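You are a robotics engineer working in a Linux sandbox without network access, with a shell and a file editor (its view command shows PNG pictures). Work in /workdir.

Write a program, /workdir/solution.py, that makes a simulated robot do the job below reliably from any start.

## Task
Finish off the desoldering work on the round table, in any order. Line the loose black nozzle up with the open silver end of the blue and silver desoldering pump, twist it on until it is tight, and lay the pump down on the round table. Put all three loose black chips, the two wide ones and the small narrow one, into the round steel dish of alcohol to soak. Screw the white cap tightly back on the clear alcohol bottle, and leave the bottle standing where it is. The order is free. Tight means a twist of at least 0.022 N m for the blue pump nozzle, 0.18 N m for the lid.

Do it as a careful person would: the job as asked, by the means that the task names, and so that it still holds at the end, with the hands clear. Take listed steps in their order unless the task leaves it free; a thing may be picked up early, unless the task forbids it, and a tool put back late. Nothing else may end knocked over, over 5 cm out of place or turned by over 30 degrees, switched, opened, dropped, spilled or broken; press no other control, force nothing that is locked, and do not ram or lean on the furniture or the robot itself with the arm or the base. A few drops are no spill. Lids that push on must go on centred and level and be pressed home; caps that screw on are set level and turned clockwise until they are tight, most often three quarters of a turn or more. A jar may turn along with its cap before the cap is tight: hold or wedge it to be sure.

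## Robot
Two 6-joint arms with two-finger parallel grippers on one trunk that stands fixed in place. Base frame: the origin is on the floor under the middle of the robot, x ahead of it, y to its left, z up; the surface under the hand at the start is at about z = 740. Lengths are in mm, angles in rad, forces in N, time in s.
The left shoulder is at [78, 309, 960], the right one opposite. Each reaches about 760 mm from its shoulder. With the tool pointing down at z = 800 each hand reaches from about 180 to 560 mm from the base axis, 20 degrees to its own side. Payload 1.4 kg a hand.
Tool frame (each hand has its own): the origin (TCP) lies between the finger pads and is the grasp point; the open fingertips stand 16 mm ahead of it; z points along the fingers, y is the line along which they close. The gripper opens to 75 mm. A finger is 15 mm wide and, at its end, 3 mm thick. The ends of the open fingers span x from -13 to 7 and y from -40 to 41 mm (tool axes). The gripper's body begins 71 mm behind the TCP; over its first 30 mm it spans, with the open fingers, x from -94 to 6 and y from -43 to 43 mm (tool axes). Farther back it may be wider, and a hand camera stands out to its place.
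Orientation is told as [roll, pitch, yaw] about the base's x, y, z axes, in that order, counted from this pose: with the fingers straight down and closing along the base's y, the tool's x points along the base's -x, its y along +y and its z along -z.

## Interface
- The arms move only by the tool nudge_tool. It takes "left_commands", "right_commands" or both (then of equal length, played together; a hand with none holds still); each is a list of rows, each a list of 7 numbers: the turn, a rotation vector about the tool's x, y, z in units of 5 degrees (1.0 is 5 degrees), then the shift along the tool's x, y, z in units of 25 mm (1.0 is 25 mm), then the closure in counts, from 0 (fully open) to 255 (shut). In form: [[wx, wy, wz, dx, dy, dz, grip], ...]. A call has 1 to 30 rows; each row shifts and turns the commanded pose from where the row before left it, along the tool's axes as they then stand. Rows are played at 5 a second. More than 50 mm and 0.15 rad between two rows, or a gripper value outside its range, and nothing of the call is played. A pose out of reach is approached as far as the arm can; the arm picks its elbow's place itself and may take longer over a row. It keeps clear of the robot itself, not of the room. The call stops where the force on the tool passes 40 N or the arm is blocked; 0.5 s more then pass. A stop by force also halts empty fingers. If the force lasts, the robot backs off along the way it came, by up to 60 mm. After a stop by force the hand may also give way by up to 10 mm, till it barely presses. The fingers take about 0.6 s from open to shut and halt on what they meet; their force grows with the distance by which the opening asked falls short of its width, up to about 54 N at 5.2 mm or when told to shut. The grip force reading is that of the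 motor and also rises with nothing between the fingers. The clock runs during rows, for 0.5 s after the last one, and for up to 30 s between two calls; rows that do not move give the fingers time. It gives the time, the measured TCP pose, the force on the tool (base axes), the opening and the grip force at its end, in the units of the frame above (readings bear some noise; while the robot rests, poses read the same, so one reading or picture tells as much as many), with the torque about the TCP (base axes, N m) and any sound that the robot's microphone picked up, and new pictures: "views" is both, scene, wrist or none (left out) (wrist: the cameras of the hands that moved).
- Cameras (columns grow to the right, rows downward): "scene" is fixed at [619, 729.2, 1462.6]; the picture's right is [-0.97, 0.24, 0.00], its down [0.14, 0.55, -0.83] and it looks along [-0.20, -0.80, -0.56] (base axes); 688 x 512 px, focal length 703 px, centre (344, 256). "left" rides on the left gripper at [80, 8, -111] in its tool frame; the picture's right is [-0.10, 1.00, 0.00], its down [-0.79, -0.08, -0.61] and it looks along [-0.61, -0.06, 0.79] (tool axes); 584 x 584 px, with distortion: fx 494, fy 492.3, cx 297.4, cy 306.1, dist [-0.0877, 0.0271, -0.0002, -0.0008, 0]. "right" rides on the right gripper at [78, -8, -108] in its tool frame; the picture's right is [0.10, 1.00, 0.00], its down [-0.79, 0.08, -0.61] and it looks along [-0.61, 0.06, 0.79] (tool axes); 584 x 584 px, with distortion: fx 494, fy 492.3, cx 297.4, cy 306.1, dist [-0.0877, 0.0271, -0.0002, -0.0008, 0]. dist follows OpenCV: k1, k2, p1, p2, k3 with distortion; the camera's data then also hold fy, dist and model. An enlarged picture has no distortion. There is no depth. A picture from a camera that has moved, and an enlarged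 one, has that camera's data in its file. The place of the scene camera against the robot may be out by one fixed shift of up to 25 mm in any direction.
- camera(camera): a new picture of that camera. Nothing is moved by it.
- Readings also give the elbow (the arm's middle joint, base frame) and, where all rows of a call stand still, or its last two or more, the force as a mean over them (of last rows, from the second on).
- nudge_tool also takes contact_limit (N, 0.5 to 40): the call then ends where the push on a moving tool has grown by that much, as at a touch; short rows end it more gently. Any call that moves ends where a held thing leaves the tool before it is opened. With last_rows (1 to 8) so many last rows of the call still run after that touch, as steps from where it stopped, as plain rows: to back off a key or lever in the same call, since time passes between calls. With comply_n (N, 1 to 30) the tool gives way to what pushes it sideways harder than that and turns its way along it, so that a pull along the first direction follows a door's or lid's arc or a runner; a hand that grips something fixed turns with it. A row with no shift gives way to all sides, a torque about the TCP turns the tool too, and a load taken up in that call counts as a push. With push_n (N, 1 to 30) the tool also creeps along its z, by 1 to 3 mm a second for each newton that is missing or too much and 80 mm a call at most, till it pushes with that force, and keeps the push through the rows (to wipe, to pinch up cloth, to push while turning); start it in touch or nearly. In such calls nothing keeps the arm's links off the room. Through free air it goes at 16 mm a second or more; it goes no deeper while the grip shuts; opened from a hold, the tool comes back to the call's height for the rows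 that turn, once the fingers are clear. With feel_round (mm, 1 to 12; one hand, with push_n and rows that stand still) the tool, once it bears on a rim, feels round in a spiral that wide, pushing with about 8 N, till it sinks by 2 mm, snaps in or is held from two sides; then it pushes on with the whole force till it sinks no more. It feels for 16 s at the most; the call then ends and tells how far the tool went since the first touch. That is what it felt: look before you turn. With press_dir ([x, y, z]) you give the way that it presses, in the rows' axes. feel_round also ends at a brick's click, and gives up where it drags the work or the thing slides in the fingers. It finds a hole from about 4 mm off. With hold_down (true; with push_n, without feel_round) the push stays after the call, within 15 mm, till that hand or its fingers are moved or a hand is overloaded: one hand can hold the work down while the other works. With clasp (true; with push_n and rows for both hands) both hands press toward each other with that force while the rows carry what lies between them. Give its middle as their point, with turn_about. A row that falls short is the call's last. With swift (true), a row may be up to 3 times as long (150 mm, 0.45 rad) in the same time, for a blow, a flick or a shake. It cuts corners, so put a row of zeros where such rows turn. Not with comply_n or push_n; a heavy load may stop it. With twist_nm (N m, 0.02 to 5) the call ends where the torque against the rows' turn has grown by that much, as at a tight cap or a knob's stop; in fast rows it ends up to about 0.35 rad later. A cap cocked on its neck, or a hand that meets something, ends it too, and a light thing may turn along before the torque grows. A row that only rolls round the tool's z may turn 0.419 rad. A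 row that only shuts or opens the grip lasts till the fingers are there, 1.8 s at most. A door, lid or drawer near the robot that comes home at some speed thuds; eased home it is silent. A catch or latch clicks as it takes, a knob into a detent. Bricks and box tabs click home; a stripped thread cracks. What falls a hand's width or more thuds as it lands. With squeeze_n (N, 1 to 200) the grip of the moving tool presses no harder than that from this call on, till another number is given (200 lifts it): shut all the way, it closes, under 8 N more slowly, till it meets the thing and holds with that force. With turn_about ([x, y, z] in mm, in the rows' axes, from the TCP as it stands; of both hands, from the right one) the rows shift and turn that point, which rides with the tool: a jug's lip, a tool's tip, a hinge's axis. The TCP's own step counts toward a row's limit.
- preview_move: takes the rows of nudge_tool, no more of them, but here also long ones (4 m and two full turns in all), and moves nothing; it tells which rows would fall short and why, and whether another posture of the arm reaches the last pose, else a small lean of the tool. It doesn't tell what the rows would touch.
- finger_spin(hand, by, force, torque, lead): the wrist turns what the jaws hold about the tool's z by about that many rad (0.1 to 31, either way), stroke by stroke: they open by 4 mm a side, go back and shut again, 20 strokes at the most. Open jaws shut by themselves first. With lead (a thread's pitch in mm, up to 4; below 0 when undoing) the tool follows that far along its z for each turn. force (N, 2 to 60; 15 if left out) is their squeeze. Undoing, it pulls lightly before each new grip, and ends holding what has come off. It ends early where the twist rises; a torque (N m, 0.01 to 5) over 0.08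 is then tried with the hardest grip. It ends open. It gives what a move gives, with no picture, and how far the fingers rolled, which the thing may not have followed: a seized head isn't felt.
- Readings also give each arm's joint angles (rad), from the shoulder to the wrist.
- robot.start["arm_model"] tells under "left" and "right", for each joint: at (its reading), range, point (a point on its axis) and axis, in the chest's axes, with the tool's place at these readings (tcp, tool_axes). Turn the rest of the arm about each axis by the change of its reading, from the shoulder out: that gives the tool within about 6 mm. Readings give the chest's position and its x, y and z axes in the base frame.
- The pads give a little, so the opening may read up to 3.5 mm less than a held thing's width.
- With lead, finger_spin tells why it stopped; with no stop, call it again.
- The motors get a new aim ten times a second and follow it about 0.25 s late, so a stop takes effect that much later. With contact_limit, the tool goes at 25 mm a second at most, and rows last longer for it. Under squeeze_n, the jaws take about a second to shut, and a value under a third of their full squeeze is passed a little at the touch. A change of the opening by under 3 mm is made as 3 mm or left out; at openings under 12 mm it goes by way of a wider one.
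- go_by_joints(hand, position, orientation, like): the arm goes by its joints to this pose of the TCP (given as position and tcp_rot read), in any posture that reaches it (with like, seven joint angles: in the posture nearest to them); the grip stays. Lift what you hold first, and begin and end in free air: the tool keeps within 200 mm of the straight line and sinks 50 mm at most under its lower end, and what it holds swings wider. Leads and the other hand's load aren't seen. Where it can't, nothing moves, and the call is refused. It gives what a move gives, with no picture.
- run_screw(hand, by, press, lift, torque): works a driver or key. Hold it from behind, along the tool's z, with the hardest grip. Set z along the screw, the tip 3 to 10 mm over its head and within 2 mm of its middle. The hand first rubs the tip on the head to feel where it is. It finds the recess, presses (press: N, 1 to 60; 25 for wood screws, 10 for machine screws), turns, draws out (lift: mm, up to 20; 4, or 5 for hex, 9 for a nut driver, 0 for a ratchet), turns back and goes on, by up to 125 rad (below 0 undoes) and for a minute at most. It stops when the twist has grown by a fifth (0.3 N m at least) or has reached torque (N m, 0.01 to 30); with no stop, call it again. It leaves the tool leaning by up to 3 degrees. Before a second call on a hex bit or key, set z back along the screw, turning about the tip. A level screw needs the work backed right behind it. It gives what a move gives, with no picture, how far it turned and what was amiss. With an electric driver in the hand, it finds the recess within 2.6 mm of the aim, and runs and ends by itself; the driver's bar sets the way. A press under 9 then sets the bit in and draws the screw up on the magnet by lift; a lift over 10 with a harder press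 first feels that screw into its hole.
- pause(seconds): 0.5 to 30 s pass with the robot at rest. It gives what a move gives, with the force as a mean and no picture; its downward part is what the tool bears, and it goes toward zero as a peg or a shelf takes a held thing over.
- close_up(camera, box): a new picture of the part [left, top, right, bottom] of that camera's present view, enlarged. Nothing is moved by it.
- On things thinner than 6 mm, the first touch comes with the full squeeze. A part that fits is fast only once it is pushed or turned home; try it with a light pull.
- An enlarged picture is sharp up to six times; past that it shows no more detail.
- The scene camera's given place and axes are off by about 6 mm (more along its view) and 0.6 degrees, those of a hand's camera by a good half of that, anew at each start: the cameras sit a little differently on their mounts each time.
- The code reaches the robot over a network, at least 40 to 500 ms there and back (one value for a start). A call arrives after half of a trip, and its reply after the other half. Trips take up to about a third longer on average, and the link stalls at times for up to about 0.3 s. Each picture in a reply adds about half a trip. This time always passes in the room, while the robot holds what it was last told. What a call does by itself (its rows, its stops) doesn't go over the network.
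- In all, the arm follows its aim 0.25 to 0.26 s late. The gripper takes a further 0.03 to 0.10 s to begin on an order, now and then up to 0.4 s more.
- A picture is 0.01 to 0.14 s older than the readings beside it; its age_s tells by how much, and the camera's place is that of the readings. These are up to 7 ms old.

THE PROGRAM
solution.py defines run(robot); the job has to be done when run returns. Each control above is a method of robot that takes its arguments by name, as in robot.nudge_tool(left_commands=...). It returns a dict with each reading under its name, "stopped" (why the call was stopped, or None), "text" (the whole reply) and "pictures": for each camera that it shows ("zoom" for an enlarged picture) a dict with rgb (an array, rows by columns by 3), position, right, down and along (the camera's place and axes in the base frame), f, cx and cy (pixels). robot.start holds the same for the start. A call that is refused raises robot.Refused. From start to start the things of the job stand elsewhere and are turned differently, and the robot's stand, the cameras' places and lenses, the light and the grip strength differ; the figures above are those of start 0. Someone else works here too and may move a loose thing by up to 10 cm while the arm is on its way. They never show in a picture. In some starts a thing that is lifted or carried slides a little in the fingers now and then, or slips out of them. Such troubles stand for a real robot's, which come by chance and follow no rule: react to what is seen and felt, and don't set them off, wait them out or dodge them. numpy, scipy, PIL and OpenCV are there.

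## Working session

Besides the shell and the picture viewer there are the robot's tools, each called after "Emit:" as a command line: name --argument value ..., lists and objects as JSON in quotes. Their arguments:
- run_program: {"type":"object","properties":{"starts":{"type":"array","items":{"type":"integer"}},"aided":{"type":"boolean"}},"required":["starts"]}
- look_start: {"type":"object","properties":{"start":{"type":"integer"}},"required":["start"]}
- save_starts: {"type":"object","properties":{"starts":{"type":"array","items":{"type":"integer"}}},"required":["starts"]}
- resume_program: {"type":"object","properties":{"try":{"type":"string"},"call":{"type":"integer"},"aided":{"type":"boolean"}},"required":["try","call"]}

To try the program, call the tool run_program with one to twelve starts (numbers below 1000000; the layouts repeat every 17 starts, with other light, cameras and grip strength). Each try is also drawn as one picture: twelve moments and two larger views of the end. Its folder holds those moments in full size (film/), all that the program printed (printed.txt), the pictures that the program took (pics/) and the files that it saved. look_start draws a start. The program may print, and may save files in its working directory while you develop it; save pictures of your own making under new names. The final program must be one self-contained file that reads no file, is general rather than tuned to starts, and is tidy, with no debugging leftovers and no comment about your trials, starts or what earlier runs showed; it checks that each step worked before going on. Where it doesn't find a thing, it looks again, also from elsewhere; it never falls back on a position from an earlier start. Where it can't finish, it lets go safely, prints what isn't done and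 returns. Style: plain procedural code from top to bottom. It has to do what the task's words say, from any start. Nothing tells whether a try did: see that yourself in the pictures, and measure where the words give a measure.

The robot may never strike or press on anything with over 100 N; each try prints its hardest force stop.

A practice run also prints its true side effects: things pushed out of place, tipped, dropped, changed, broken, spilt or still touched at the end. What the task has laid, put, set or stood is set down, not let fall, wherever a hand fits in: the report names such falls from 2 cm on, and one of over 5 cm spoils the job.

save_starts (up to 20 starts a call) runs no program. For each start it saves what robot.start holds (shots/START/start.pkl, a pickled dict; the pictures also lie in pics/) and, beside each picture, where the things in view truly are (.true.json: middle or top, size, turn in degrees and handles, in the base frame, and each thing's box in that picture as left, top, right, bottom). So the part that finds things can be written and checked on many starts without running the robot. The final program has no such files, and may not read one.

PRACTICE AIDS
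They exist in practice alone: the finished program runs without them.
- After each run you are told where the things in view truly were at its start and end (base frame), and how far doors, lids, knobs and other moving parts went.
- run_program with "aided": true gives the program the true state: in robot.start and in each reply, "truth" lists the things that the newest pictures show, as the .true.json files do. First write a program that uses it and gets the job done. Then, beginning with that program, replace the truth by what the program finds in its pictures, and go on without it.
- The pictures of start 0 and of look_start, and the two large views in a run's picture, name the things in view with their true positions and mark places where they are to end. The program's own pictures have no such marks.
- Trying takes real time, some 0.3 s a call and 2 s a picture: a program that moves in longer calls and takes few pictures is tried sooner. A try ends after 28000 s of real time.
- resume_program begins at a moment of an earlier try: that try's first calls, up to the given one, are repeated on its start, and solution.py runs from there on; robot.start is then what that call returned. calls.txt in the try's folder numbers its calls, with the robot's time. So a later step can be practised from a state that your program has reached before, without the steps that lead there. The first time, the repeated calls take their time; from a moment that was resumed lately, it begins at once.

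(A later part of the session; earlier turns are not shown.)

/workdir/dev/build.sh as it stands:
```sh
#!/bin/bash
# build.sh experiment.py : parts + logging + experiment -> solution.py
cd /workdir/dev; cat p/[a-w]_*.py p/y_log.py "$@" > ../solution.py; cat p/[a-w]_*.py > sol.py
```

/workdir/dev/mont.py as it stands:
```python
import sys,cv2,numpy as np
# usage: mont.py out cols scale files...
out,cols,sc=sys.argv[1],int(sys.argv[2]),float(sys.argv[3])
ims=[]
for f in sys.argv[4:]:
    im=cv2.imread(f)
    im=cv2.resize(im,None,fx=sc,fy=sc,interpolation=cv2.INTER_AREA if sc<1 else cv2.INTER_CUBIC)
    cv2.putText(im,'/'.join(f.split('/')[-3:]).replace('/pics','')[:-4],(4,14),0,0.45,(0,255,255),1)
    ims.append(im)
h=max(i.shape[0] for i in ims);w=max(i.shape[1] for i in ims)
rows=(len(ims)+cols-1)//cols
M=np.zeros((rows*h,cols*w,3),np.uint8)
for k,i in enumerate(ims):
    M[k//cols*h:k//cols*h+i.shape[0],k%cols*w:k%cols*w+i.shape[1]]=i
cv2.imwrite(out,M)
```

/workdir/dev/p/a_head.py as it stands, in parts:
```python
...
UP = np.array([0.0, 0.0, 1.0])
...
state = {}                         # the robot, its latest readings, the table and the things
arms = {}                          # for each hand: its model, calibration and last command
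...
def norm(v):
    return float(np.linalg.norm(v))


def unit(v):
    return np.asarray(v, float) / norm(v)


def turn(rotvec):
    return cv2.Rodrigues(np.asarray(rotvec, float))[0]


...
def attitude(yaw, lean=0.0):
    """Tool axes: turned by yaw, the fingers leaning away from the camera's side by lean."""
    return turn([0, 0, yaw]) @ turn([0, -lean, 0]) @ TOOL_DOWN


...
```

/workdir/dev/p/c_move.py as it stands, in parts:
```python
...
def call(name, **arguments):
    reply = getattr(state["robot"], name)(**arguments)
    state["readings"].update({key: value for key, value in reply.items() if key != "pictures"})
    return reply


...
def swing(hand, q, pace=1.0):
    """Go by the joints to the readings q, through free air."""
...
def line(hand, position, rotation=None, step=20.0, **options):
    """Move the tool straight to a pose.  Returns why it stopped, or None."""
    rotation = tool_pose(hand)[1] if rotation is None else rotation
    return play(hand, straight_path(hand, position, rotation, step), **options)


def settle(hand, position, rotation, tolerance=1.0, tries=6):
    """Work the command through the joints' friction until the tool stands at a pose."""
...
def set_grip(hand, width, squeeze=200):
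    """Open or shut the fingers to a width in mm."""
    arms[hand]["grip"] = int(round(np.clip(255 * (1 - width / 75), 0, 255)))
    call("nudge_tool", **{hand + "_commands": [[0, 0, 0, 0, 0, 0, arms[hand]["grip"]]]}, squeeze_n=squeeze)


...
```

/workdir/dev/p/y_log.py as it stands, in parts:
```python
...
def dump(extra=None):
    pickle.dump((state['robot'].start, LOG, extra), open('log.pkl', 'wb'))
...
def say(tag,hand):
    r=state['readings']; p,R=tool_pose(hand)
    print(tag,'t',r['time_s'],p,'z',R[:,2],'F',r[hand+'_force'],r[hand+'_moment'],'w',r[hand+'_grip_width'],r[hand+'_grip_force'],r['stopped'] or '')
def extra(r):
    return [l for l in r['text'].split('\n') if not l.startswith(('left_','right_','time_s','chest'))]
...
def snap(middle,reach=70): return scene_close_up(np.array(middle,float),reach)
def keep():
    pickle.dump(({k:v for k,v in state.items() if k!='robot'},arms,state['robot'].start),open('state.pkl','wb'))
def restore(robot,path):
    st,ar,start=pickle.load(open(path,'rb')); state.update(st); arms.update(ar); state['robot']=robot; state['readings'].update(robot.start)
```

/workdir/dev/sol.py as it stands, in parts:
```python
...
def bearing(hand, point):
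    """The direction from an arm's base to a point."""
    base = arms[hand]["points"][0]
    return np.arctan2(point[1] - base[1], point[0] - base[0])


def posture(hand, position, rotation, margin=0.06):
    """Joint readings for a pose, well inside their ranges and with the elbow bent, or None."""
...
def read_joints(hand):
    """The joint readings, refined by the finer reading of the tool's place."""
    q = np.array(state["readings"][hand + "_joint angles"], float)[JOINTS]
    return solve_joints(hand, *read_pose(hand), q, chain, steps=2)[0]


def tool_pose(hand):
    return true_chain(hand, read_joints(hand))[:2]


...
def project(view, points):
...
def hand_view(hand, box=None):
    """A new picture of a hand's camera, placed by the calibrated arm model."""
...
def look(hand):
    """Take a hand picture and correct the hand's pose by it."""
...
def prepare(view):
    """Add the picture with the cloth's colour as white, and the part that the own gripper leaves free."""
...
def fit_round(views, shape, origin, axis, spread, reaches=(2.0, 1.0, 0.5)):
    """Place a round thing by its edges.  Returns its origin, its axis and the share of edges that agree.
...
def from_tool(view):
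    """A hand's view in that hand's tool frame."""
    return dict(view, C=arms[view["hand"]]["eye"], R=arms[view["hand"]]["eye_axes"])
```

View /workdir/dev/v.png

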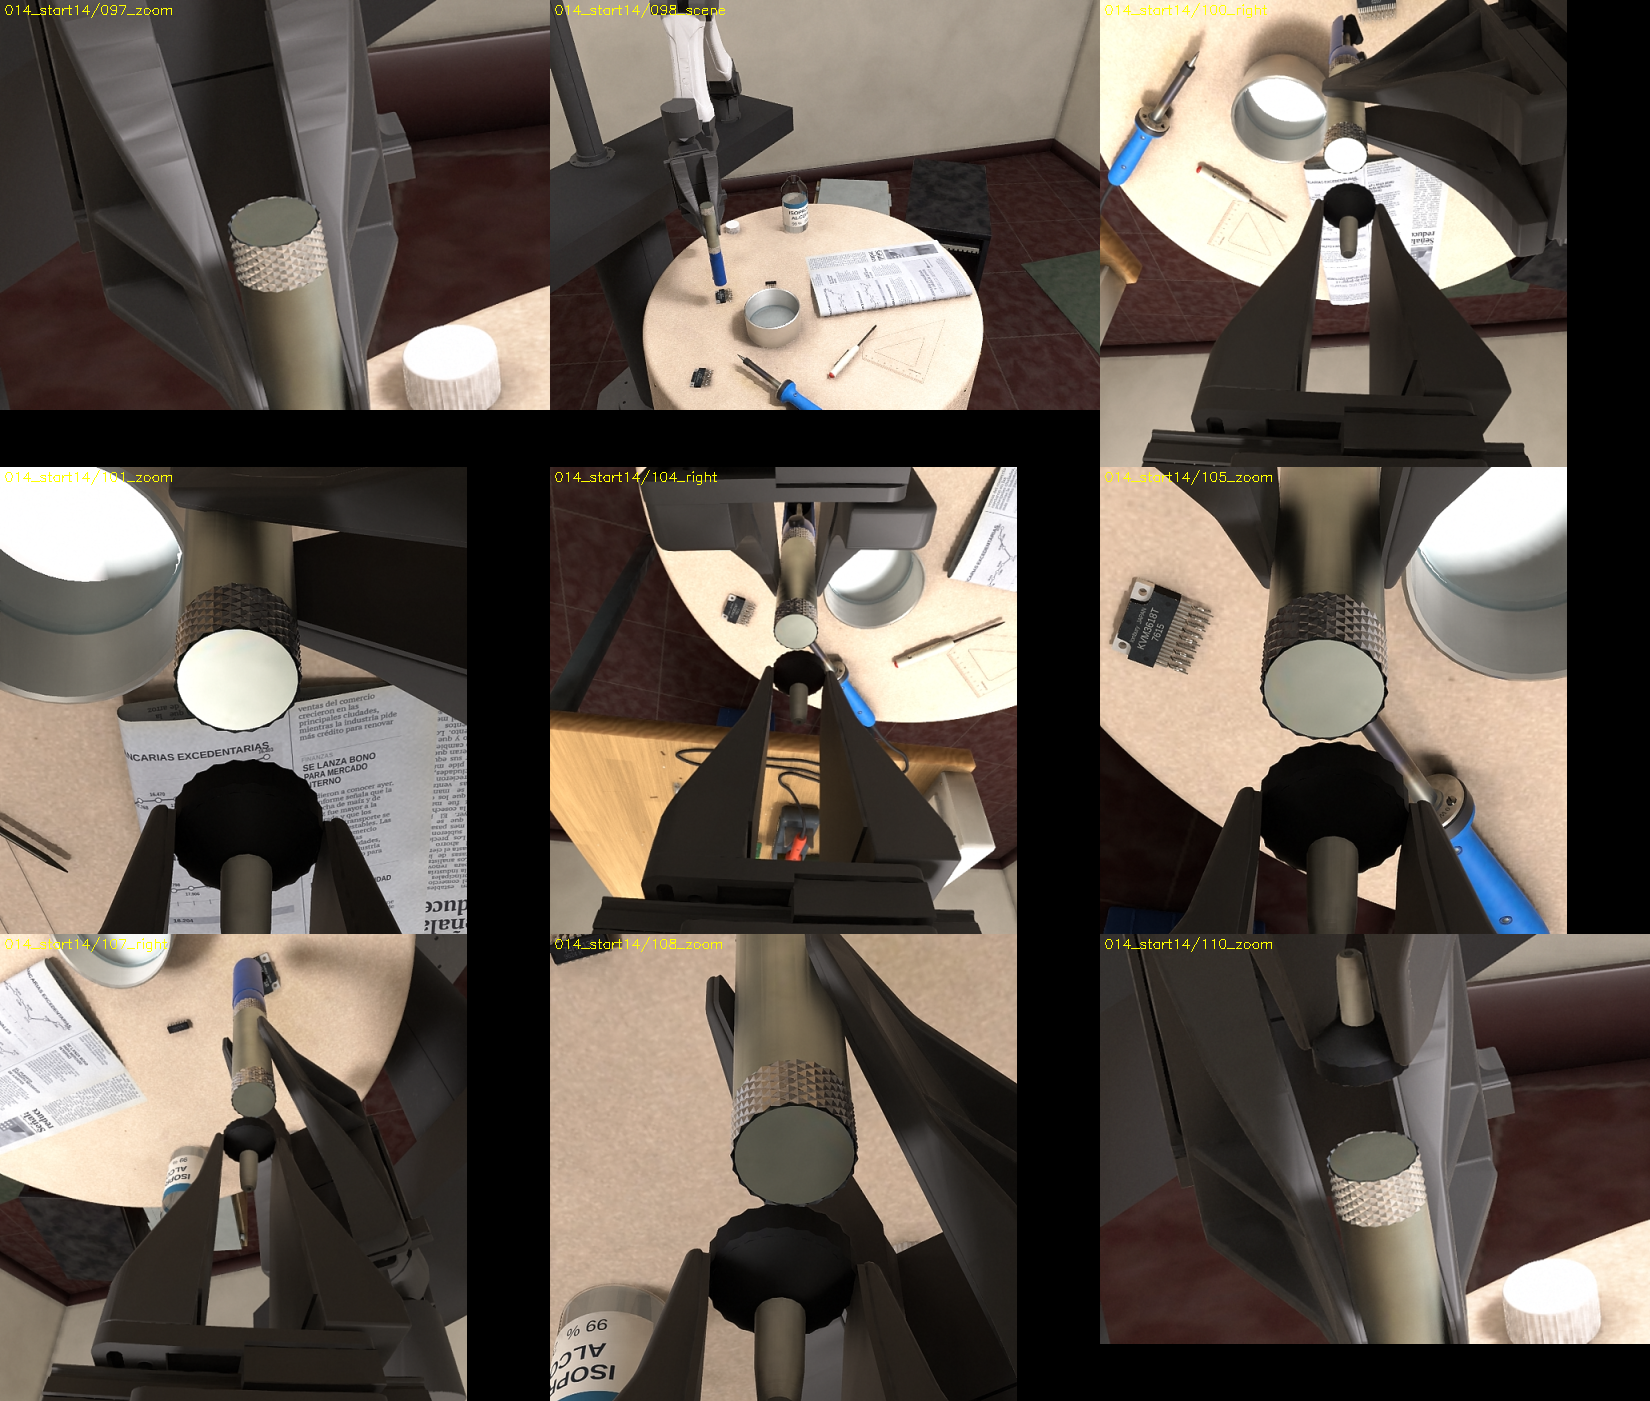

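```bash
cd /workdir; cat dev/x3.py; echo ------; cat dev/x4.py; echo; cat runs/011_start14/printed.txt | cut -c1-220 | tail -40
```

```text
def run(robot):
  try:
    V=survey(robot); h='left'
    cap,_=find_rings(V,[(16,13.5)],tpos('lid'),25,1.0)
    bot,_=find_rings(V,[(66,26.5),(72,24)],tpos('alcohol bottle'),25,1.0)
    print(cap,bot)
    R=attitude(bearing(h,cap)); P=at_height(cap,18.5)
    swing(h,posture(h,at_height(cap,205),R)); set_grip(h,50)
    line(h,P+65*UP,R); v=prepare(look(h)); print('fix',arms[h]['fix'])
    cap2,sc=find_rings([v],[(16,13.5)],cap,10,0.4); print(cap2-cap,sc); P=at_height(cap2,18.5)
    line(h,P+12*UP,R); settle(h,P+8*UP,R,tolerance=1.5); look(h);print('fix',arms[h]['fix']); settle(h,P,R); look(h); say('at cap',h); snap(P)
    set_grip(h,0,30); say('grip',h); look(h); say('grip',h)
    line(h,P+60*UP,R); look(h); hand_view(h,[200,170,400,370]); print(tr('lid'))
    line(h,at_height(cap,205),R)
    R=attitude(bearing(h,bot)+0.5)
    swing(h,posture(h,at_height(bot,205),R)); v=prepare(look(h)); print('fix',arms[h]['fix'])
    b2,sc=find_rings([v],[(66,26.5),(72,24)],bot,10,0.4); print(b2-bot,sc)
    line(h,at_height(bot,175),R); look(h); hand_view(h,[180,130,420,370]); snap(at_height(bot,120))
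    settle(h,at_height(bot,158),R); look(h); settle(h,at_height(bot,157),R); look(h);say('over',h); hand_view(h,[180,130,420,370]); snap(at_height(bot,130),50);print(tr('lid','bottle'))
    keep()
    print(line(h,at_height(bot,130),R,step=3,contact_limit=6)); look(h); say('down',h); snap(at_height(bot,130),50);print(tr('lid','bottle'))
    for i in range(3):
        r=call('finger_spin',hand=h,by=3.0,force=20,torque=0.2,lead=3.0); arms[h]['aim']=read_joints(h); print(extra(r)); say('spin',h); snap(at_height(bot,110),70);print(tr('lid','bottle'))
    set_grip(h,60); line(h,at_height(bot,205),R); look(h); print(SET)
  finally: dump()
------
def run(robot):
  try:
    restore(robot,'/workdir/runs/008_start14/state.pkl'); h='left'
    arms[h]['aim']=read_joints(h)
    for push in (5,5,15,15,22,22,30,30,30,30,5):
        r=call('nudge_tool',left_commands=[[0,0,0,0,0,0,255]]*4+[[0,0,0.6,0,0,0,255]]*5+[[0,0,0,0,0,0,255]]*2,push_n=push,turn_about=[-2.2,-0.15,0],views='wrist')
        y={t['name']:t for t in r['truth']}
        print(push,r['left_force'],r['left_moment'],y['lid']['yaw'],(y['lid']['yaw']-y['alcohol bottle']['yaw'])%360,y['lid']['centre'],y['lid']['tilt'],r['stopped'])
  finally: dump()

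5 [-3.7, 3.9, 8.3] [0.14, 0.02, 0.09] 3.0 38.0 [355.0, 146.0, 869.0] 1 None
5 [-3.3, 3.4, 6.9] [0.07, 0.05, 0.08] -12.0 38.0 [356.0, 148.0, 869.0] 0 None
15 [-0.8, 1.7, 15.7] [0.29, 0.13, 0.13] -26.0 37.0 [356.0, 148.0, 869.0] 0 None
15 [-2.7, 1.8, 17.4] [0.17, 0.13, 0.13] -41.0 35.0 [354.0, 148.0, 869.0] 0 None
22 [-1.9, 0.2, 23.2] [0.05, 0.22, 0.18] -56.0 32.0 [354.0, 149.0, 869.0] 0 None
22 [-0.1, -0.3, 23.9] [0.01, 0.38, 0.19] -71.0 32.0 [356.0, 150.0, 869.0] 0 None
30 [-0.9, -0.6, 30.3] [-0.07, 0.64, 0.34] -85.0 28.0 [357.0, 149.0, 868.0] 1 None
30 [-2.6, -2.1, 31.3] [-0.05, 0.76, 0.3] -100.0 26.0 [358.0, 148.0, 868.0] 1 None
30 [-5.5, -0.1, 30.2] [-0.1, 0.83, 0.27] -115.0 26.0 [359.0, 148.0, 868.0] 1 None
30 [-5.1, -1.2, 31.9] [-0.2, 0.95, 0.25] -130.0 27.0 [363.0, 148.0, 868.0] 1 None
5 [1.1, -1.6, 10.1] [-0.14, 0.35, 0.08] -147.0 26.0 [368.0, 148.0, 869.0] 1 None
```

```bash
cd /workdir/dev; cat > x8.py <<'EOF'
NZ=[('near',9.84,0),('far',9.96,4.67),('whole',1.99,26.3),('whole',0.9,26.3),('sides',3.18,13,21),('near',3.2,10.5)]
MO=[('whole',9.25,0),('sides',9.5,-15,-40),('near',9.9,-10.35)]
def zoom_on(hand,v,point,reach):
    c=project(v,point); r=reach*v['K'][0,0]/norm(point-v['C']); c=np.clip(c,r,584-r)
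    z=hand_view(hand,[*(c-r),*(c+r)]); z=prepare(dict(z,C=v['C'],R=v['R'])); z['free'][:]=1; return z
def tt(r):
    y={t['name']:t for t in r.get('truth',[])}
    n=y.get('blue pump nozzle'); p=y.get('blue desoldering pump')
    return [(t['centre'],t['yaw'],t['tilt']) if t else None for t in (n,p)]
def run(robot):
  Z=[]
  try:
    restore(robot,'/workdir/runs/014_start14/state.pkl'); h='right'
    M=np.array([374.7,-105.4,949.5])
    v=look(h); P,R=tool_pose(h); z=zoom_on(h,v,M+12*UP,35); Z.append(z)
    o,a,s=fit_round([from_tool(z)],NZ,np.array([.5,0,16])+R.T@[0,0,-4.5],R.T@UP,np.array([3,1,3,.1])); print('noz',o,a,s)
    m,ma,s=fit_round([z],MO,M,UP,np.array([2,2,1,.05])); print('mouth',m,ma,s)
    R=turn(np.cross(R@a,ma))@R
    line(h,m+6*ma-R@o,R); settle(h,m+4*ma-R@o,R,tolerance=.7)
    v=look(h); z=zoom_on(h,v,M,35); Z.append(z); P,R1=tool_pose(h); print('at',P+R1@o-m,R1@a,tt(state['readings'])); Z.append(snap(M,45))
    g=arms[h]['grip']
    def rows(rs,**k):
        r=call('nudge_tool',right_commands=rs,press_dir=[float(c) for c in -a],turn_about=[float(c) for c in o],views='wrist',**k); P,R1=tool_pose(h)
        print(P+R1@o-m,r['right_force'],r['right_moment'],r['left_moment'],r['right_grip_width'],tt(r),r['stopped'],extra(r)[:3])
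    rows([[0,0,0,0,0,0,g]]*10,push_n=4); Z.append(snap(M,45))
    for i in range(6):
        rows([[*map(float,-a*1.0),0,0,0,g]]*5+[[0,0,0,0,0,0,g]]*2,push_n=4)
        if i%2: Z.append(snap(M,45))
    print(read_joints(h)); keep()
  finally: dump(Z)
EOF
./build.sh x8.py
```

```text
(no output)
```

Emit:
resume_program --try "014_start14" --call 90 --aided true

```text
start 14: the program ran to its end; ended at 190 s after 23 calls; force stops 0; side effects: pump is still touched; pump/cap is still touched; picture: runs/015_start14/film.png
truly, at the start (base frame, mm): alcohol bottle middle [359.0, 146.0, 806.0], turned 79.0 degrees; salvaged KVM3618T driver chip middle [448.0, -232.0, 742.0], turned 119.0 degrees; wash dish middle [481.0, -99.0, 763.0], turned -45.0 degrees; salvaged KVM3618 driver chip middle [365.0, -86.0, 742.0], turned 135.0 degrees; logic chip middle [417.0, -20.0, 743.0], turned -144.0 degrees; blue desoldering pump middle [348.0, 21.0, 750.0], turned -52.0 degrees; round table top [495.0, 0.0, 740.0], turned -45.0 degrees; lid middle [255.0, 71.0, 748.0], turned -45.0 degrees; blue pump release button middle [360.0, 30.0, 761.0], slid to -0.0 (shut 0.0, open 2.0); blue pump plunger middle [399.0, 60.0, 753.0], slid to -0.0 (shut 0.0, open 26.0); blue pump nozzle middle [297.0, -85.0, 753.0], turned -45.0 degrees; newspaper middle [586.0, 100.0, 744.0], its own corners [[427.0, 76.0, 740.0], [454.0, 46.0, 740.0], [652.0, 227.0, 740.0], [626.0, 256.0, 740.0]], 57% lying open; blue soldering iron middle [588.0, -197.0, 755.0], turned -97.0 degrees; white pocket screwdriver middle [615.0, -75.0, 746.0], turned 174.0 degrees
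truly, at the end (base frame, mm): alcohol bottle middle [359.0, 146.0, 806.0], turned 79.0 degrees; salvaged KVM3618T driver chip middle [448.0, -232.0, 742.0], turned 119.0 degrees; wash dish middle [481.0, -99.0, 763.0], turned -45.0 degrees; salvaged KVM3618 driver chip middle [365.0, -86.0, 742.0], turned 135.0 degrees; logic chip middle [417.0, -20.0, 743.0], turned -144.0 degrees; blue desoldering pump middle [375.0, -93.0, 837.0], turned 58.0 degrees; round table top [495.0, 0.0, 740.0], turned -45.0 degrees; blue pump nozzle middle [381.0, -105.0, 926.0], turned -134.0 degrees; blue pump release button middle [365.0, -86.0, 824.0], slid to -0.0 (shut 0.0, open 2.0); blue pump plunger middle [368.0, -83.0, 774.0], slid to -0.0 (shut 0.0, open 26.0); lid middle [255.0, 71.0, 748.0], turned -45.0 degrees; white pocket screwdriver middle [615.0, -75.0, 746.0], turned 174.0 degrees; blue soldering iron middle [588.0, -197.0, 755.0], turned -97.0 degrees; newspaper middle [586.0, 100.0, 744.0], its own corners [[427.0, 76.0, 740.0], [454.0, 46.0, 740.0], [652.0, 227.0, 740.0], [626.0, 256.0, 740.0]], 57% lying open; set square middle [695.0, -33.0, 741.0], turned -45.0 degrees; blue iron cord middle [718.0, -344.0, 744.0]
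truly, parts that move: blue pump release button slides from 0 (shut) to 2 (open) mm: -0 at the start, -0 to -0 on the way, -0 at the end; blue pump plunger slides from 0 (shut) to 26 (open) mm: -0 at the start, -0 to -0 on the way, -0 at the end
noz [ 2.11  0.29 20.24] [-0.18 -0.01 -0.98] 0.9322916666666666
mouth [ 374.75 -105.31  949.7 ] [-0. -0.  1.] 0.8333333333333334
at [-0.13  1.06  3.39] [ 0.   -0.01  1.  ] [([381.0, -106.0, 967.0], 17.0, 1), ([381.0, -106.0, 873.0], 59.0, 1)]
[  1.85   2.56 -13.45] [1.9, 2.2, 3.5] [-0.05, 0.05, 0.02] [-0.03, -0.02, -0.02] 19.4 [([383.0, -105.0, 951.0], 17.0, 1), ([379.0, -103.0, 861.0], 58.0, 4)] None ["right joints allow a turn about the tool's z of: [3.491, -0.698]"]
[  0.19   2.19 -19.22] [1.6, 1.0, 4.0] [-0.05, 0.15, 0.05] [0.01, 0.0, 0.02] 19.4 [([382.0, -107.0, 945.0], -8.0, 5), ([379.0, -100.0, 855.0], 59.0, 5)] None ["right joints allow a turn about the tool's z of: [2.967, -1.222]"]
[  0.47   1.67 -24.4 ] [1.2, 0.5, 8.0] [-0.04, 0.17, 0.04] [-0.13, -0.12, -0.01] 19.4 [([381.0, -107.0, 941.0], -33.0, 5), ([378.0, -99.0, 851.0], 59.0, 6)] None ["right joints allow a turn about the tool's z of: [2.443, -1.745]"]
[  0.89   1.21 -28.77] [-0.3, -0.8, 7.0] [-0.02, 0.15, 0.03] [-0.16, -0.09, 0.01] 19.4 [([381.0, -106.0, 937.0], -59.0, 6), ([377.0, -98.0, 847.0], 58.0, 6)] None ["right joints allow a turn about the tool's z of: [2.094, -2.094]"]
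[  0.43   2.9  -33.71] [1.0, 0.5, 6.7] [-0.05, 0.08, 0.09] [0.0, -0.02, 0.04] 19.4 [([381.0, -105.0, 932.0], -84.0, 7), ([376.0, -95.0, 842.0], 58.0, 7)] None ["right joints allow a turn about the tool's z of: [1.571, -2.618]"]
[  0.67   2.69 -35.78] [-1.1, -0.6, 5.7] [-0.11, 0.03, 0.06] [0.03, 0.06, 0.03] 19.4 [([381.0, -105.0, 930.0], -109.0, 8), ([376.0, -95.0, 840.0], 58.0, 8)] None ["right joints allow a turn about the tool's z of: [1.047, -3.142]"]
[  0.31   3.18 -40.23] [0.2, -0.7, 6.6] [-0.11, 0.07, 0.09] [0.1, 0.07, 0.04] 19.4 [([381.0, -105.0, 926.0], -134.0, 8), ([375.0, -93.0, 837.0], 58.0, 8)] None ["right joints allow a turn about the tool's z of: [0.698, -3.491]"]
[0.52 0.38 1.54 1.14 1.73 1.33]
```

```bash
cd /workdir; ls runs/015_start14/pics/*.png | tr '\n' ' '; cat runs/015_start14/calls.txt | tail -24 | tr '\n' ';'; python dev/mont.py dev/v.png 3 0.7 $(ls runs/015_start14/pics/*zoom.png | tail -6)
```

```text
runs/015_start14/pics/111_zoom.png runs/015_start14/pics/112_right.png runs/015_start14/pics/113_zoom.png runs/015_start14/pics/122_right.png runs/015_start14/pics/123_zoom.png runs/015_start14/pics/124_zoom.png runs/015_start14/pics/125_right.png runs/015_start14/pics/126_zoom.png runs/015_start14/pics/127_right.png runs/015_start14/pics/128_right.png runs/015_start14/pics/130_zoom.png runs/015_start14/pics/131_right.png runs/015_start14/pics/132_right.png runs/015_start14/pics/133_zoom.png runs/015_start14/pics/134_right.png runs/015_start14/pics/135_right.png runs/015_start14/pics/137_zoom.png 90 159.8 s close_up;91 160.3 s camera;92 161.1 s close_up;93 162.4 s nudge_tool;94 163.4 s nudge_tool;95 164.4 s nudge_tool;96 165.4 s nudge_tool;97 166.5 s nudge_tool;98 167.5 s nudge_tool;99 168.5 s nudge_tool;100 168.8 s camera;101 169.6 s close_up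;102 170.0 s close_up;103 173.0 s nudge_tool;104 173.5 s close_up;105 175.9 s nudge_tool;106 178.3 s nudge_tool;107 178.8 s close_up;108 181.2 s nudge_tool;109 183.5 s nudge_tool;110 184.0 s close_up;111 186.4 s nudge_tool;112 188.8 s nudge_tool;113 189.3 s close_up;
```

View /workdir/dev/v.png

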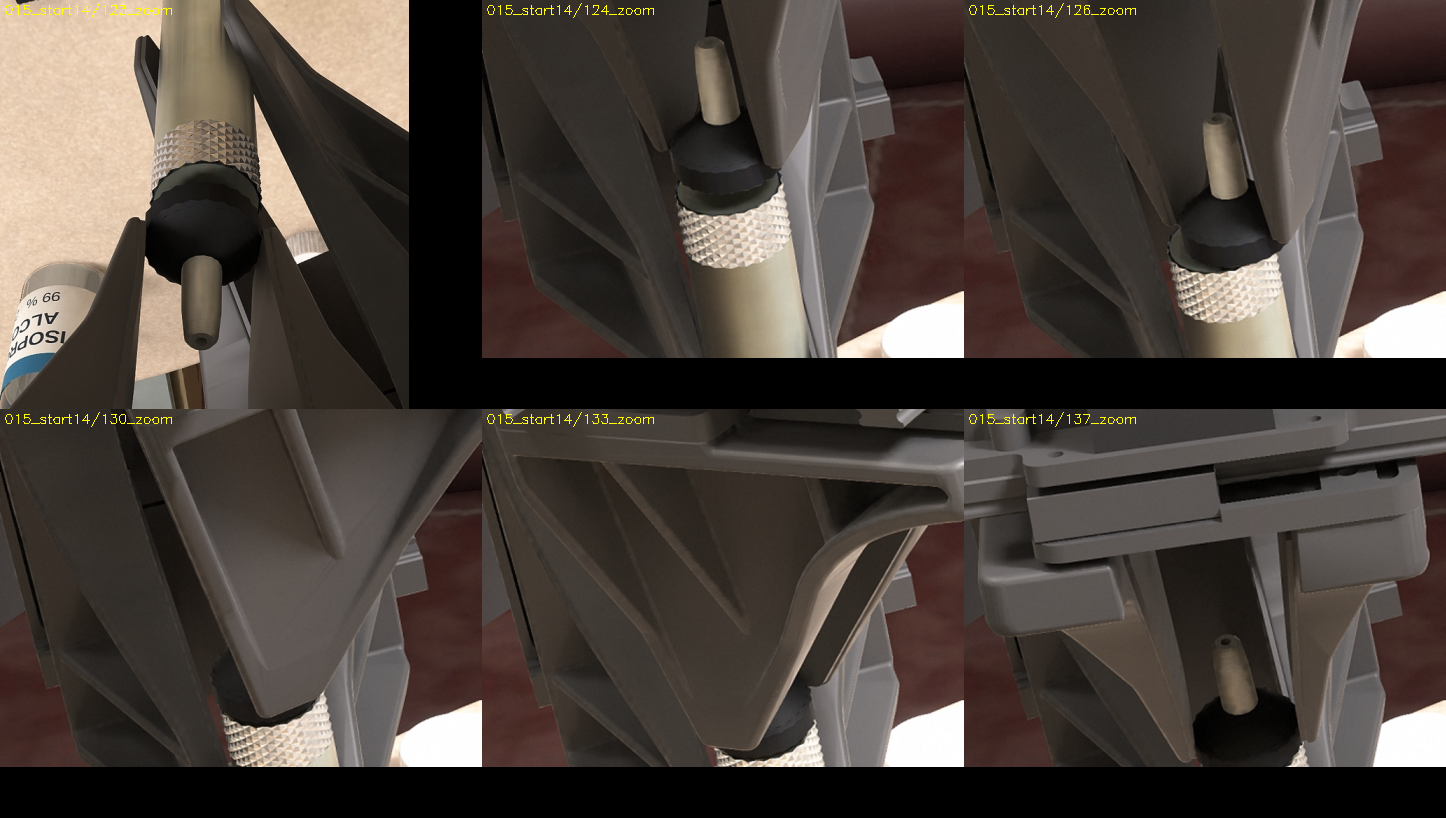

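```bash
cd /workdir; python - <<'EOF'
import cv2,numpy as np
ims=[]
for n in (122,125,127,128,131,132,134,135):
    im=cv2.imread(f'runs/015_start14/pics/{n}_right.png')[150:340,215:405]
    im=np.clip((im/255.)**.6*255,0,255).astype(np.uint8)
    ims.append(cv2.resize(im,None,fx=2,fy=2,interpolation=cv2.INTER_CUBIC))
cv2.imwrite('dev/v.png',np.vstack([np.hstack(ims[:4]),np.hstack(ims[4:])]))
EOF
```

```text
(no output)
```

View /workdir/dev/v.png

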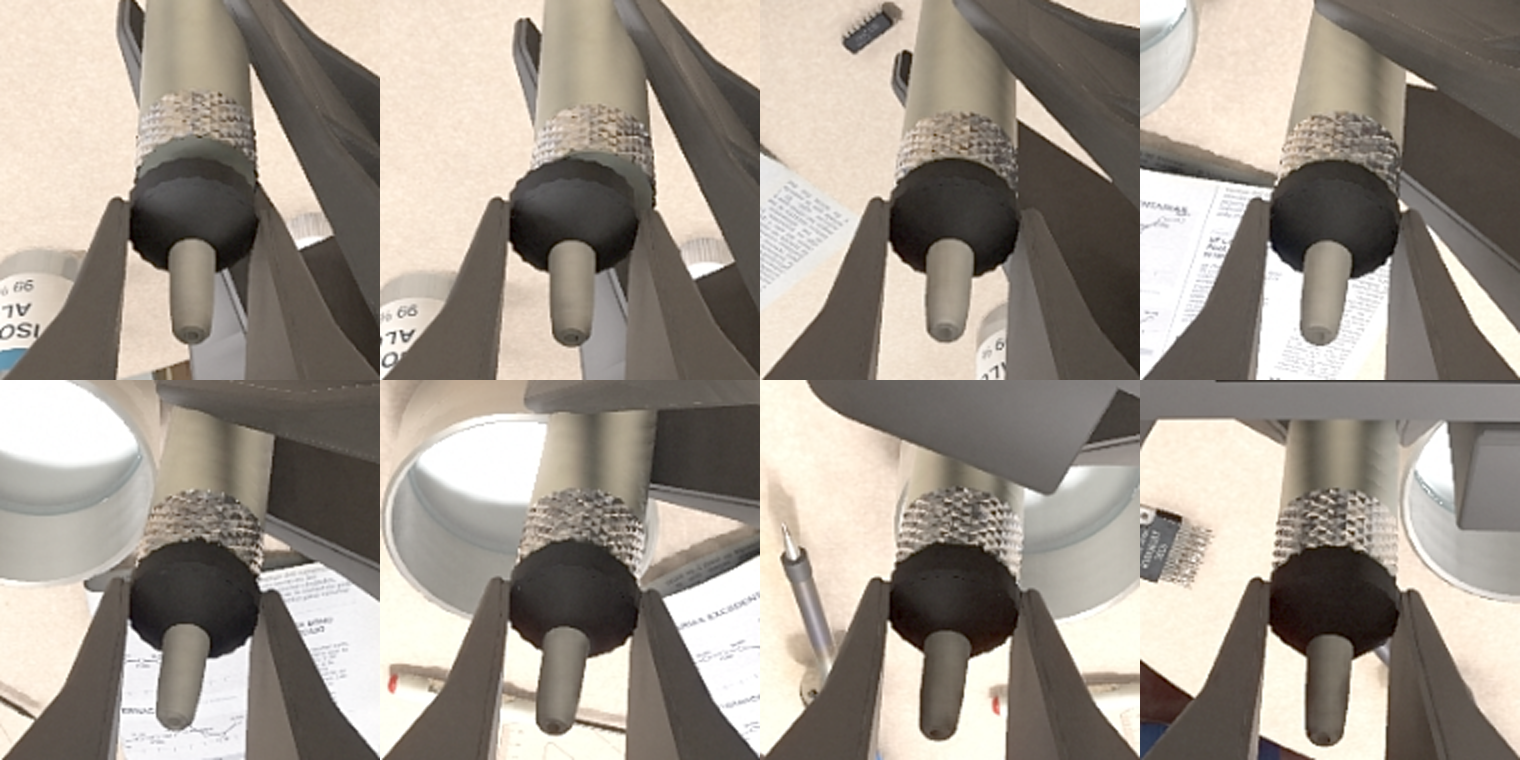

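```bash
cd /workdir/dev; head -9 x8.py > x9.py; cat >> x9.py <<'EOF'
def run(robot):
  Z=[]
  try:
    restore(robot,'/workdir/runs/015_start14/state.pkl'); h='right'
    M=np.array([374.7,-105.4,949.5]); o=np.array([2.11,.29,20.24]); a=unit([-.18,-.01,-.98])
    arms[h]['aim']=read_joints(h); P,R=tool_pose(h); line(h,M-R@o-3*UP,R,step=5); say('up',h); say('left','left'); hand_view(h); print(tt(state['readings']))
    def rows(rs,**k):
        r=call('nudge_tool',right_commands=rs,turn_about=[float(c) for c in o],views='wrist',**k); P,R1=tool_pose(h)
        print(P+R1@o-M,r['right_force'],r['right_moment'],r['left_moment'],r['right_grip_width'],tt(r),r['stopped'])
    for stroke in range(3):
        arms[h]['aim']=read_joints(h); set_grip(h,34); v=look(h); print('open',tt(state['readings']))
        P,R=tool_pose(h); m=P+R@o; z=zoom_on(h,v,m,35); Z.append(z)
        m,ma,s=fit_round([z],NZ+MO[1:],m,UP,np.array([2,2,2,.1])); print(m-M,ma,s)
        R=attitude(bearing(h,M)+1.3,.19); R=turn(np.cross(R@a,ma))@R
        line(h,P+8*UP); swing(h,posture(h,m+8*ma-R@o,R)); v=look(h); z=zoom_on(h,v,m,35); Z.append(z)
        m,ma,s=fit_round([z],NZ+MO[1:],m,ma,np.array([2,2,2,.1])); print(m-M,ma,s)
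        settle(h,m-R@o,R); set_grip(h,0,15); g=255; look(h); print('shut',tt(state['readings']))
        for i in range(6):
            rows([[*map(float,-a*1.0),0,0,0,g]]*5+[[0,0,0,0,0,0,g]]*2)
        Z.append(snap(M,45))
    keep()
  finally: dump(Z)
EOF
./build.sh x9.py
```

```text
(no output)
```

Emit:
resume_program --try "015_start14" --call 113 --aided true

```text
start 14: the program ran to its end; ended at 288 s after 60 calls; force stops 0; side effects: pump is still touched; picture: runs/016_start14/film.png
truly, at the start (base frame, mm): alcohol bottle middle [359.0, 146.0, 806.0], turned 79.0 degrees; salvaged KVM3618T driver chip middle [448.0, -232.0, 742.0], turned 119.0 degrees; wash dish middle [481.0, -99.0, 763.0], turned -45.0 degrees; salvaged KVM3618 driver chip middle [365.0, -86.0, 742.0], turned 135.0 degrees; logic chip middle [417.0, -20.0, 743.0], turned -144.0 degrees; blue desoldering pump middle [348.0, 21.0, 750.0], turned -52.0 degrees; round table top [495.0, 0.0, 740.0], turned -45.0 degrees; lid middle [255.0, 71.0, 748.0], turned -45.0 degrees; blue pump release button middle [360.0, 30.0, 761.0], slid to -0.0 (shut 0.0, open 2.0); blue pump plunger middle [399.0, 60.0, 753.0], slid to -0.0 (shut 0.0, open 26.0); blue pump nozzle middle [297.0, -85.0, 753.0], turned -45.0 degrees; newspaper middle [586.0, 100.0, 744.0], its own corners [[427.0, 76.0, 740.0], [454.0, 46.0, 740.0], [652.0, 227.0, 740.0], [626.0, 256.0, 740.0]], 57% lying open; blue soldering iron middle [588.0, -197.0, 755.0], turned -97.0 degrees; white pocket screwdriver middle [615.0, -75.0, 746.0], turned 174.0 degrees
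truly, at the end (base frame, mm): alcohol bottle middle [359.0, 146.0, 806.0], turned 79.0 degrees; salvaged KVM3618T driver chip middle [448.0, -232.0, 742.0], turned 119.0 degrees; wash dish middle [481.0, -99.0, 763.0], turned -45.0 degrees; salvaged KVM3618 driver chip middle [365.0, -86.0, 742.0], turned 135.0 degrees; logic chip middle [417.0, -20.0, 743.0], turned -144.0 degrees; blue desoldering pump middle [378.0, -107.0, 861.0], turned 55.0 degrees; round table top [495.0, 0.0, 740.0], turned -45.0 degrees; blue pump nozzle middle [378.0, -110.0, 951.0], turned 5.0 degrees; blue pump release button middle [369.0, -100.0, 847.0], slid to -0.0 (shut 0.0, open 2.0); blue pump plunger middle [375.0, -102.0, 798.0], slid to -0.0 (shut 0.0, open 26.0); lid middle [255.0, 71.0, 748.0], turned -45.0 degrees; white pocket screwdriver middle [615.0, -75.0, 746.0], turned 174.0 degrees; blue soldering iron middle [588.0, -197.0, 755.0], turned -97.0 degrees; newspaper middle [586.0, 100.0, 744.0], its own corners [[427.0, 76.0, 740.0], [454.0, 46.0, 740.0], [652.0, 227.0, 740.0], [626.0, 256.0, 740.0]], 57% lying open; set square middle [695.0, -33.0, 741.0], turned -45.0 degrees; blue iron cord middle [718.0, -344.0, 744.0]
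truly, parts that move: blue pump release button slides from 0 (shut) to 2 (open) mm: -0 at the start, -0 to -0 on the way, -0 at the end; blue pump plunger slides from 0 (shut) to 26 (open) mm: -0 at the start, -0 to -0 on the way, -0 at the end
 [([380.0, -107.0, 951.0], 77.0, 3), ([379.0, -104.0, 861.0], 58.0, 2)] None
open [([380.0, -107.0, 951.0], 77.0, 2), ([379.0, -104.0, 861.0], 58.0, 2)]
[ -0.77   1.12 -10.1 ] [ 0.   -0.03  1.  ] 0.925
[ -0.72  -0.24 -10.67] [ 0.01 -0.04  1.  ] 0.9125
shut [([380.0, -108.0, 954.0], 76.0, 2), ([380.0, -105.0, 864.0], 58.0, 2)]
[ -0.57  -0.55 -10.49] [1.7, 0.5, 0.2] [0.01, 0.07, 0.08] [-0.06, -0.07, 0.03] 19.4 [([380.0, -108.0, 954.0], 52.0, 2), ([380.0, -105.0, 865.0], 58.0, 2)] None
[-0.66 -1.49 -9.69] [3.8, 2.3, 1.4] [-0.04, 0.06, 0.06] [-0.08, -0.06, 0.0] 19.4 [([379.0, -108.0, 956.0], 27.0, 2), ([379.0, -106.0, 866.0], 57.0, 1)] None
[-0.45 -2.49 -9.54] [-2.3, 0.1, -1.8] [0.03, -0.06, 0.23] [-0.02, -0.01, -0.11] 19.4 [([379.0, -109.0, 956.0], 6.0, 1), ([379.0, -107.0, 866.0], 56.0, 1)] None
[-1.68 -2.55 -8.25] [-4.0, -3.3, -2.4] [0.02, -0.1, 0.11] [-0.03, 0.01, -0.08] 19.4 [([378.0, -109.0, 957.0], 5.0, 1), ([379.0, -108.0, 868.0], 55.0, 1)] None
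[-3.53 -1.88 -8.32] [-2.6, -2.0, -0.8] [0.02, -0.06, 0.1] [-0.09, -0.02, -0.08] 19.4 [([378.0, -109.0, 957.0], 5.0, 1), ([379.0, -108.0, 867.0], 55.0, 1)] None
[-5.01  0.69 -8.2 ] [-1.7, -0.4, -1.6] [-0.04, -0.08, 0.15] [-0.09, -0.06, -0.07] 19.4 [([378.0, -109.0, 957.0], 5.0, 1), ([379.0, -108.0, 867.0], 55.0, 1)] None
open [([378.0, -109.0, 957.0], 5.0, 1), ([379.0, -108.0, 868.0], 55.0, 1)]
[-7.61  3.92 -4.4 ] [-0.06  0.04  1.  ] 0.39166666666666666
[-6.9   3.79 -4.21] [-0.11  0.06  0.99] 0.20416666666666666
shut [([378.0, -110.0, 952.0], 5.0, 2), ([378.0, -107.0, 862.0], 55.0, 2)]
[-8.58  8.65 -3.93] [0.2, 1.1, 0.3] [0.0, 0.01, 0.03] [0.0, 0.01, 0.0] 0.0 [([378.0, -110.0, 951.0], 5.0, 2), ([378.0, -107.0, 862.0], 55.0, 2)] None
[-9.03  7.56 -3.89] [-0.7, 0.6, 0.7] [0.02, 0.06, 0.03] [-0.01, 0.01, 0.03] 0.0 [([378.0, -110.0, 951.0], 5.0, 2), ([378.0, -107.0, 861.0], 55.0, 2)] None
[-10.72   7.55  -3.79] [-1.1, 0.6, 0.5] [0.02, 0.05, 0.03] [0.01, 0.02, 0.0] 0.0 [([378.0, -110.0, 951.0], 5.0, 2), ([378.0, -107.0, 861.0], 55.0, 2)] None
[-10.82   8.48  -3.04] [-2.1, -1.2, 0.4] [0.06, -0.01, 0.04] [-0.02, 0.01, -0.07] 0.0 [([378.0, -110.0, 951.0], 5.0, 2), ([378.0, -107.0, 861.0], 55.0, 2)] None
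[-12.36   8.    -3.9 ] [-3.1, -2.3, -1.4] [0.05, 0.0, 0.02] [-0.01, 0.02, 0.02] 0.0 [([378.0, -110.0, 951.0], 5.0, 2), ([378.0, -107.0, 861.0], 55.0, 2)] None
[-11.97   8.28  -2.89] [-2.5, -1.3, -2.0] [0.03, -0.02, 0.06] [-0.05, -0.01, -0.01] 0.0 [([378.0, -110.0, 951.0], 5.0, 2), ([378.0, -107.0, 861.0], 55.0, 2)] None
```

```bash
cd /workdir; cut -c1-200 runs/016_start14/printed.txt | head -16; cat runs/016_start14/calls.txt | tail -62 | tr '\n' ';' | sed 's/nudge_tool/n/g'; python dev/mont.py dev/v.png 4 0.6 $(ls runs/016_start14/pics/*zoom.png | tail -9)
```

```text
up t 191.9 [ 375.02 -103.48  951.54] z [ 0.12 -0.13 -0.98] F [-2.6, -2.1, -1.7] [0.03, -0.1, 0.01] w 19.4 15.1 
left t 191.9 [368.12 -96.11 889.26] z [ 0.82 -0.57 -0.04] F [0.5, 1.0, -2.6] [-0.03, 0.0, 0.04] w 18.0 43.6 
[([381.0, -105.0, 947.0], -134.0, 3), ([379.0, -100.0, 857.0], 59.0, 3)]
open [([381.0, -105.0, 947.0], -134.0, 3), ([379.0, -100.0, 857.0], 59.0, 3)]
[  1.13   2.19 -16.04] [-0.05  0.01  1.  ] 0.625
[  0.29   1.5  -14.2 ] [ 0.02 -0.05  1.  ] 0.9166666666666666
shut [([381.0, -106.0, 949.0], -133.0, 3), ([380.0, -102.0, 859.0], 58.0, 3)]
[  0.16   0.33 -13.24] [-0.1, -1.5, 0.5] [-0.01, -0.03, 0.06] [0.0, -0.07, -0.01] 19.1 [([380.0, -107.0, 949.0], -158.0, 3), ([379.0, -103.0, 859.0], 58.0, 3)] None
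[  0.3    0.47 -12.5 ] [-2.4, -1.4, 0.9] [0.03, -0.03, 0.06] [-0.01, -0.02, 0.0] 19.1 [([380.0, -107.0, 950.0], 177.0, 3), ([379.0, -103.0, 860.0], 58.0, 3)] None
[  0.96  -0.23 -12.35] [-1.1, -1.0, -0.2] [0.0, -0.05, 0.05] [-0.01, -0.06, 0.02] 19.1 [([380.0, -107.0, 950.0], 153.0, 3), ([379.0, -103.0, 860.0], 58.0, 3)] None
[  1.33  -0.72 -11.77] [1.2, -0.3, 0.5] [-0.02, -0.06, 0.05] [-0.03, -0.02, -0.01] 19.4 [([380.0, -107.0, 951.0], 127.0, 3), ([379.0, -103.0, 861.0], 58.0, 3)] None
[  1.42  -1.29 -12.51] [-2.7, -1.6, -1.6] [-0.04, -0.06, 0.08] [0.0, -0.05, 0.05] 19.4 [([380.0, -107.0, 951.0], 102.0, 3), ([379.0, -103.0, 861.0], 58.0, 3)] None
[  1.05  -1.1  -12.  ] [-1.7, -1.3, -1.4] [-0.07, -0.03, 0.03] [-0.07, -0.1, 0.01] 19.4 [([380.0, -107.0, 951.0], 77.0, 3), ([379.0, -104.0, 861.0], 58.0, 2)] None
open [([380.0, -107.0, 951.0], 77.0, 2), ([379.0, -104.0, 861.0], 58.0, 2)]
[ -0.77   1.12 -10.1 ] [ 0.   -0.03  1.  ] 0.925
[ -0.72  -0.24 -10.67] [ 0.01 -0.04  1.  ] 0.9125
112 188.8 s n;113 189.3 s close_up;114 191.9 s n;115 192.2 s camera;116 193.6 s n;117 194.0 s camera;118 194.7 s close_up;119 196.0 s n;120 201.9 s n;121 202.2 s camera;122 203.1 s close_up;123 204.4 s n;124 205.4 s n;125 206.4 s n;126 208.7 s n;127 209.0 s camera;128 211.7 s n;129 214.1 s n;130 216.5 s n;131 218.9 s n;132 221.3 s n;133 223.7 s n;134 224.2 s close_up;135 225.6 s n;136 225.9 s camera;137 226.6 s close_up;138 227.8 s n;139 233.7 s n;140 234.0 s camera;141 234.7 s close_up;142 236.0 s n;143 237.0 s n;144 238.1 s n;145 239.1 s n;146 240.1 s n;147 241.1 s n;148 243.2 s n;149 243.5 s camera;150 246.1 s n;151 248.5 s n;152 250.9 s n;153 253.3 s n;154 255.7 s n;155 258.1 s n;156 258.6 s close_up;157 259.9 s n;158 260.2 s camera;159 261.0 s close_up;160 262.3 s n;161 267.9 s n;162 268.2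 s camera;163 269.0 s close_up;164 270.3 s n;165 272.7 s n;166 273.0 s camera;167 275.7 s n;168 278.1 s n;169 280.5 s n;170 282.9 s n;171 285.2 s n;172 287.6 s n;173 288.1 s close_up;
```

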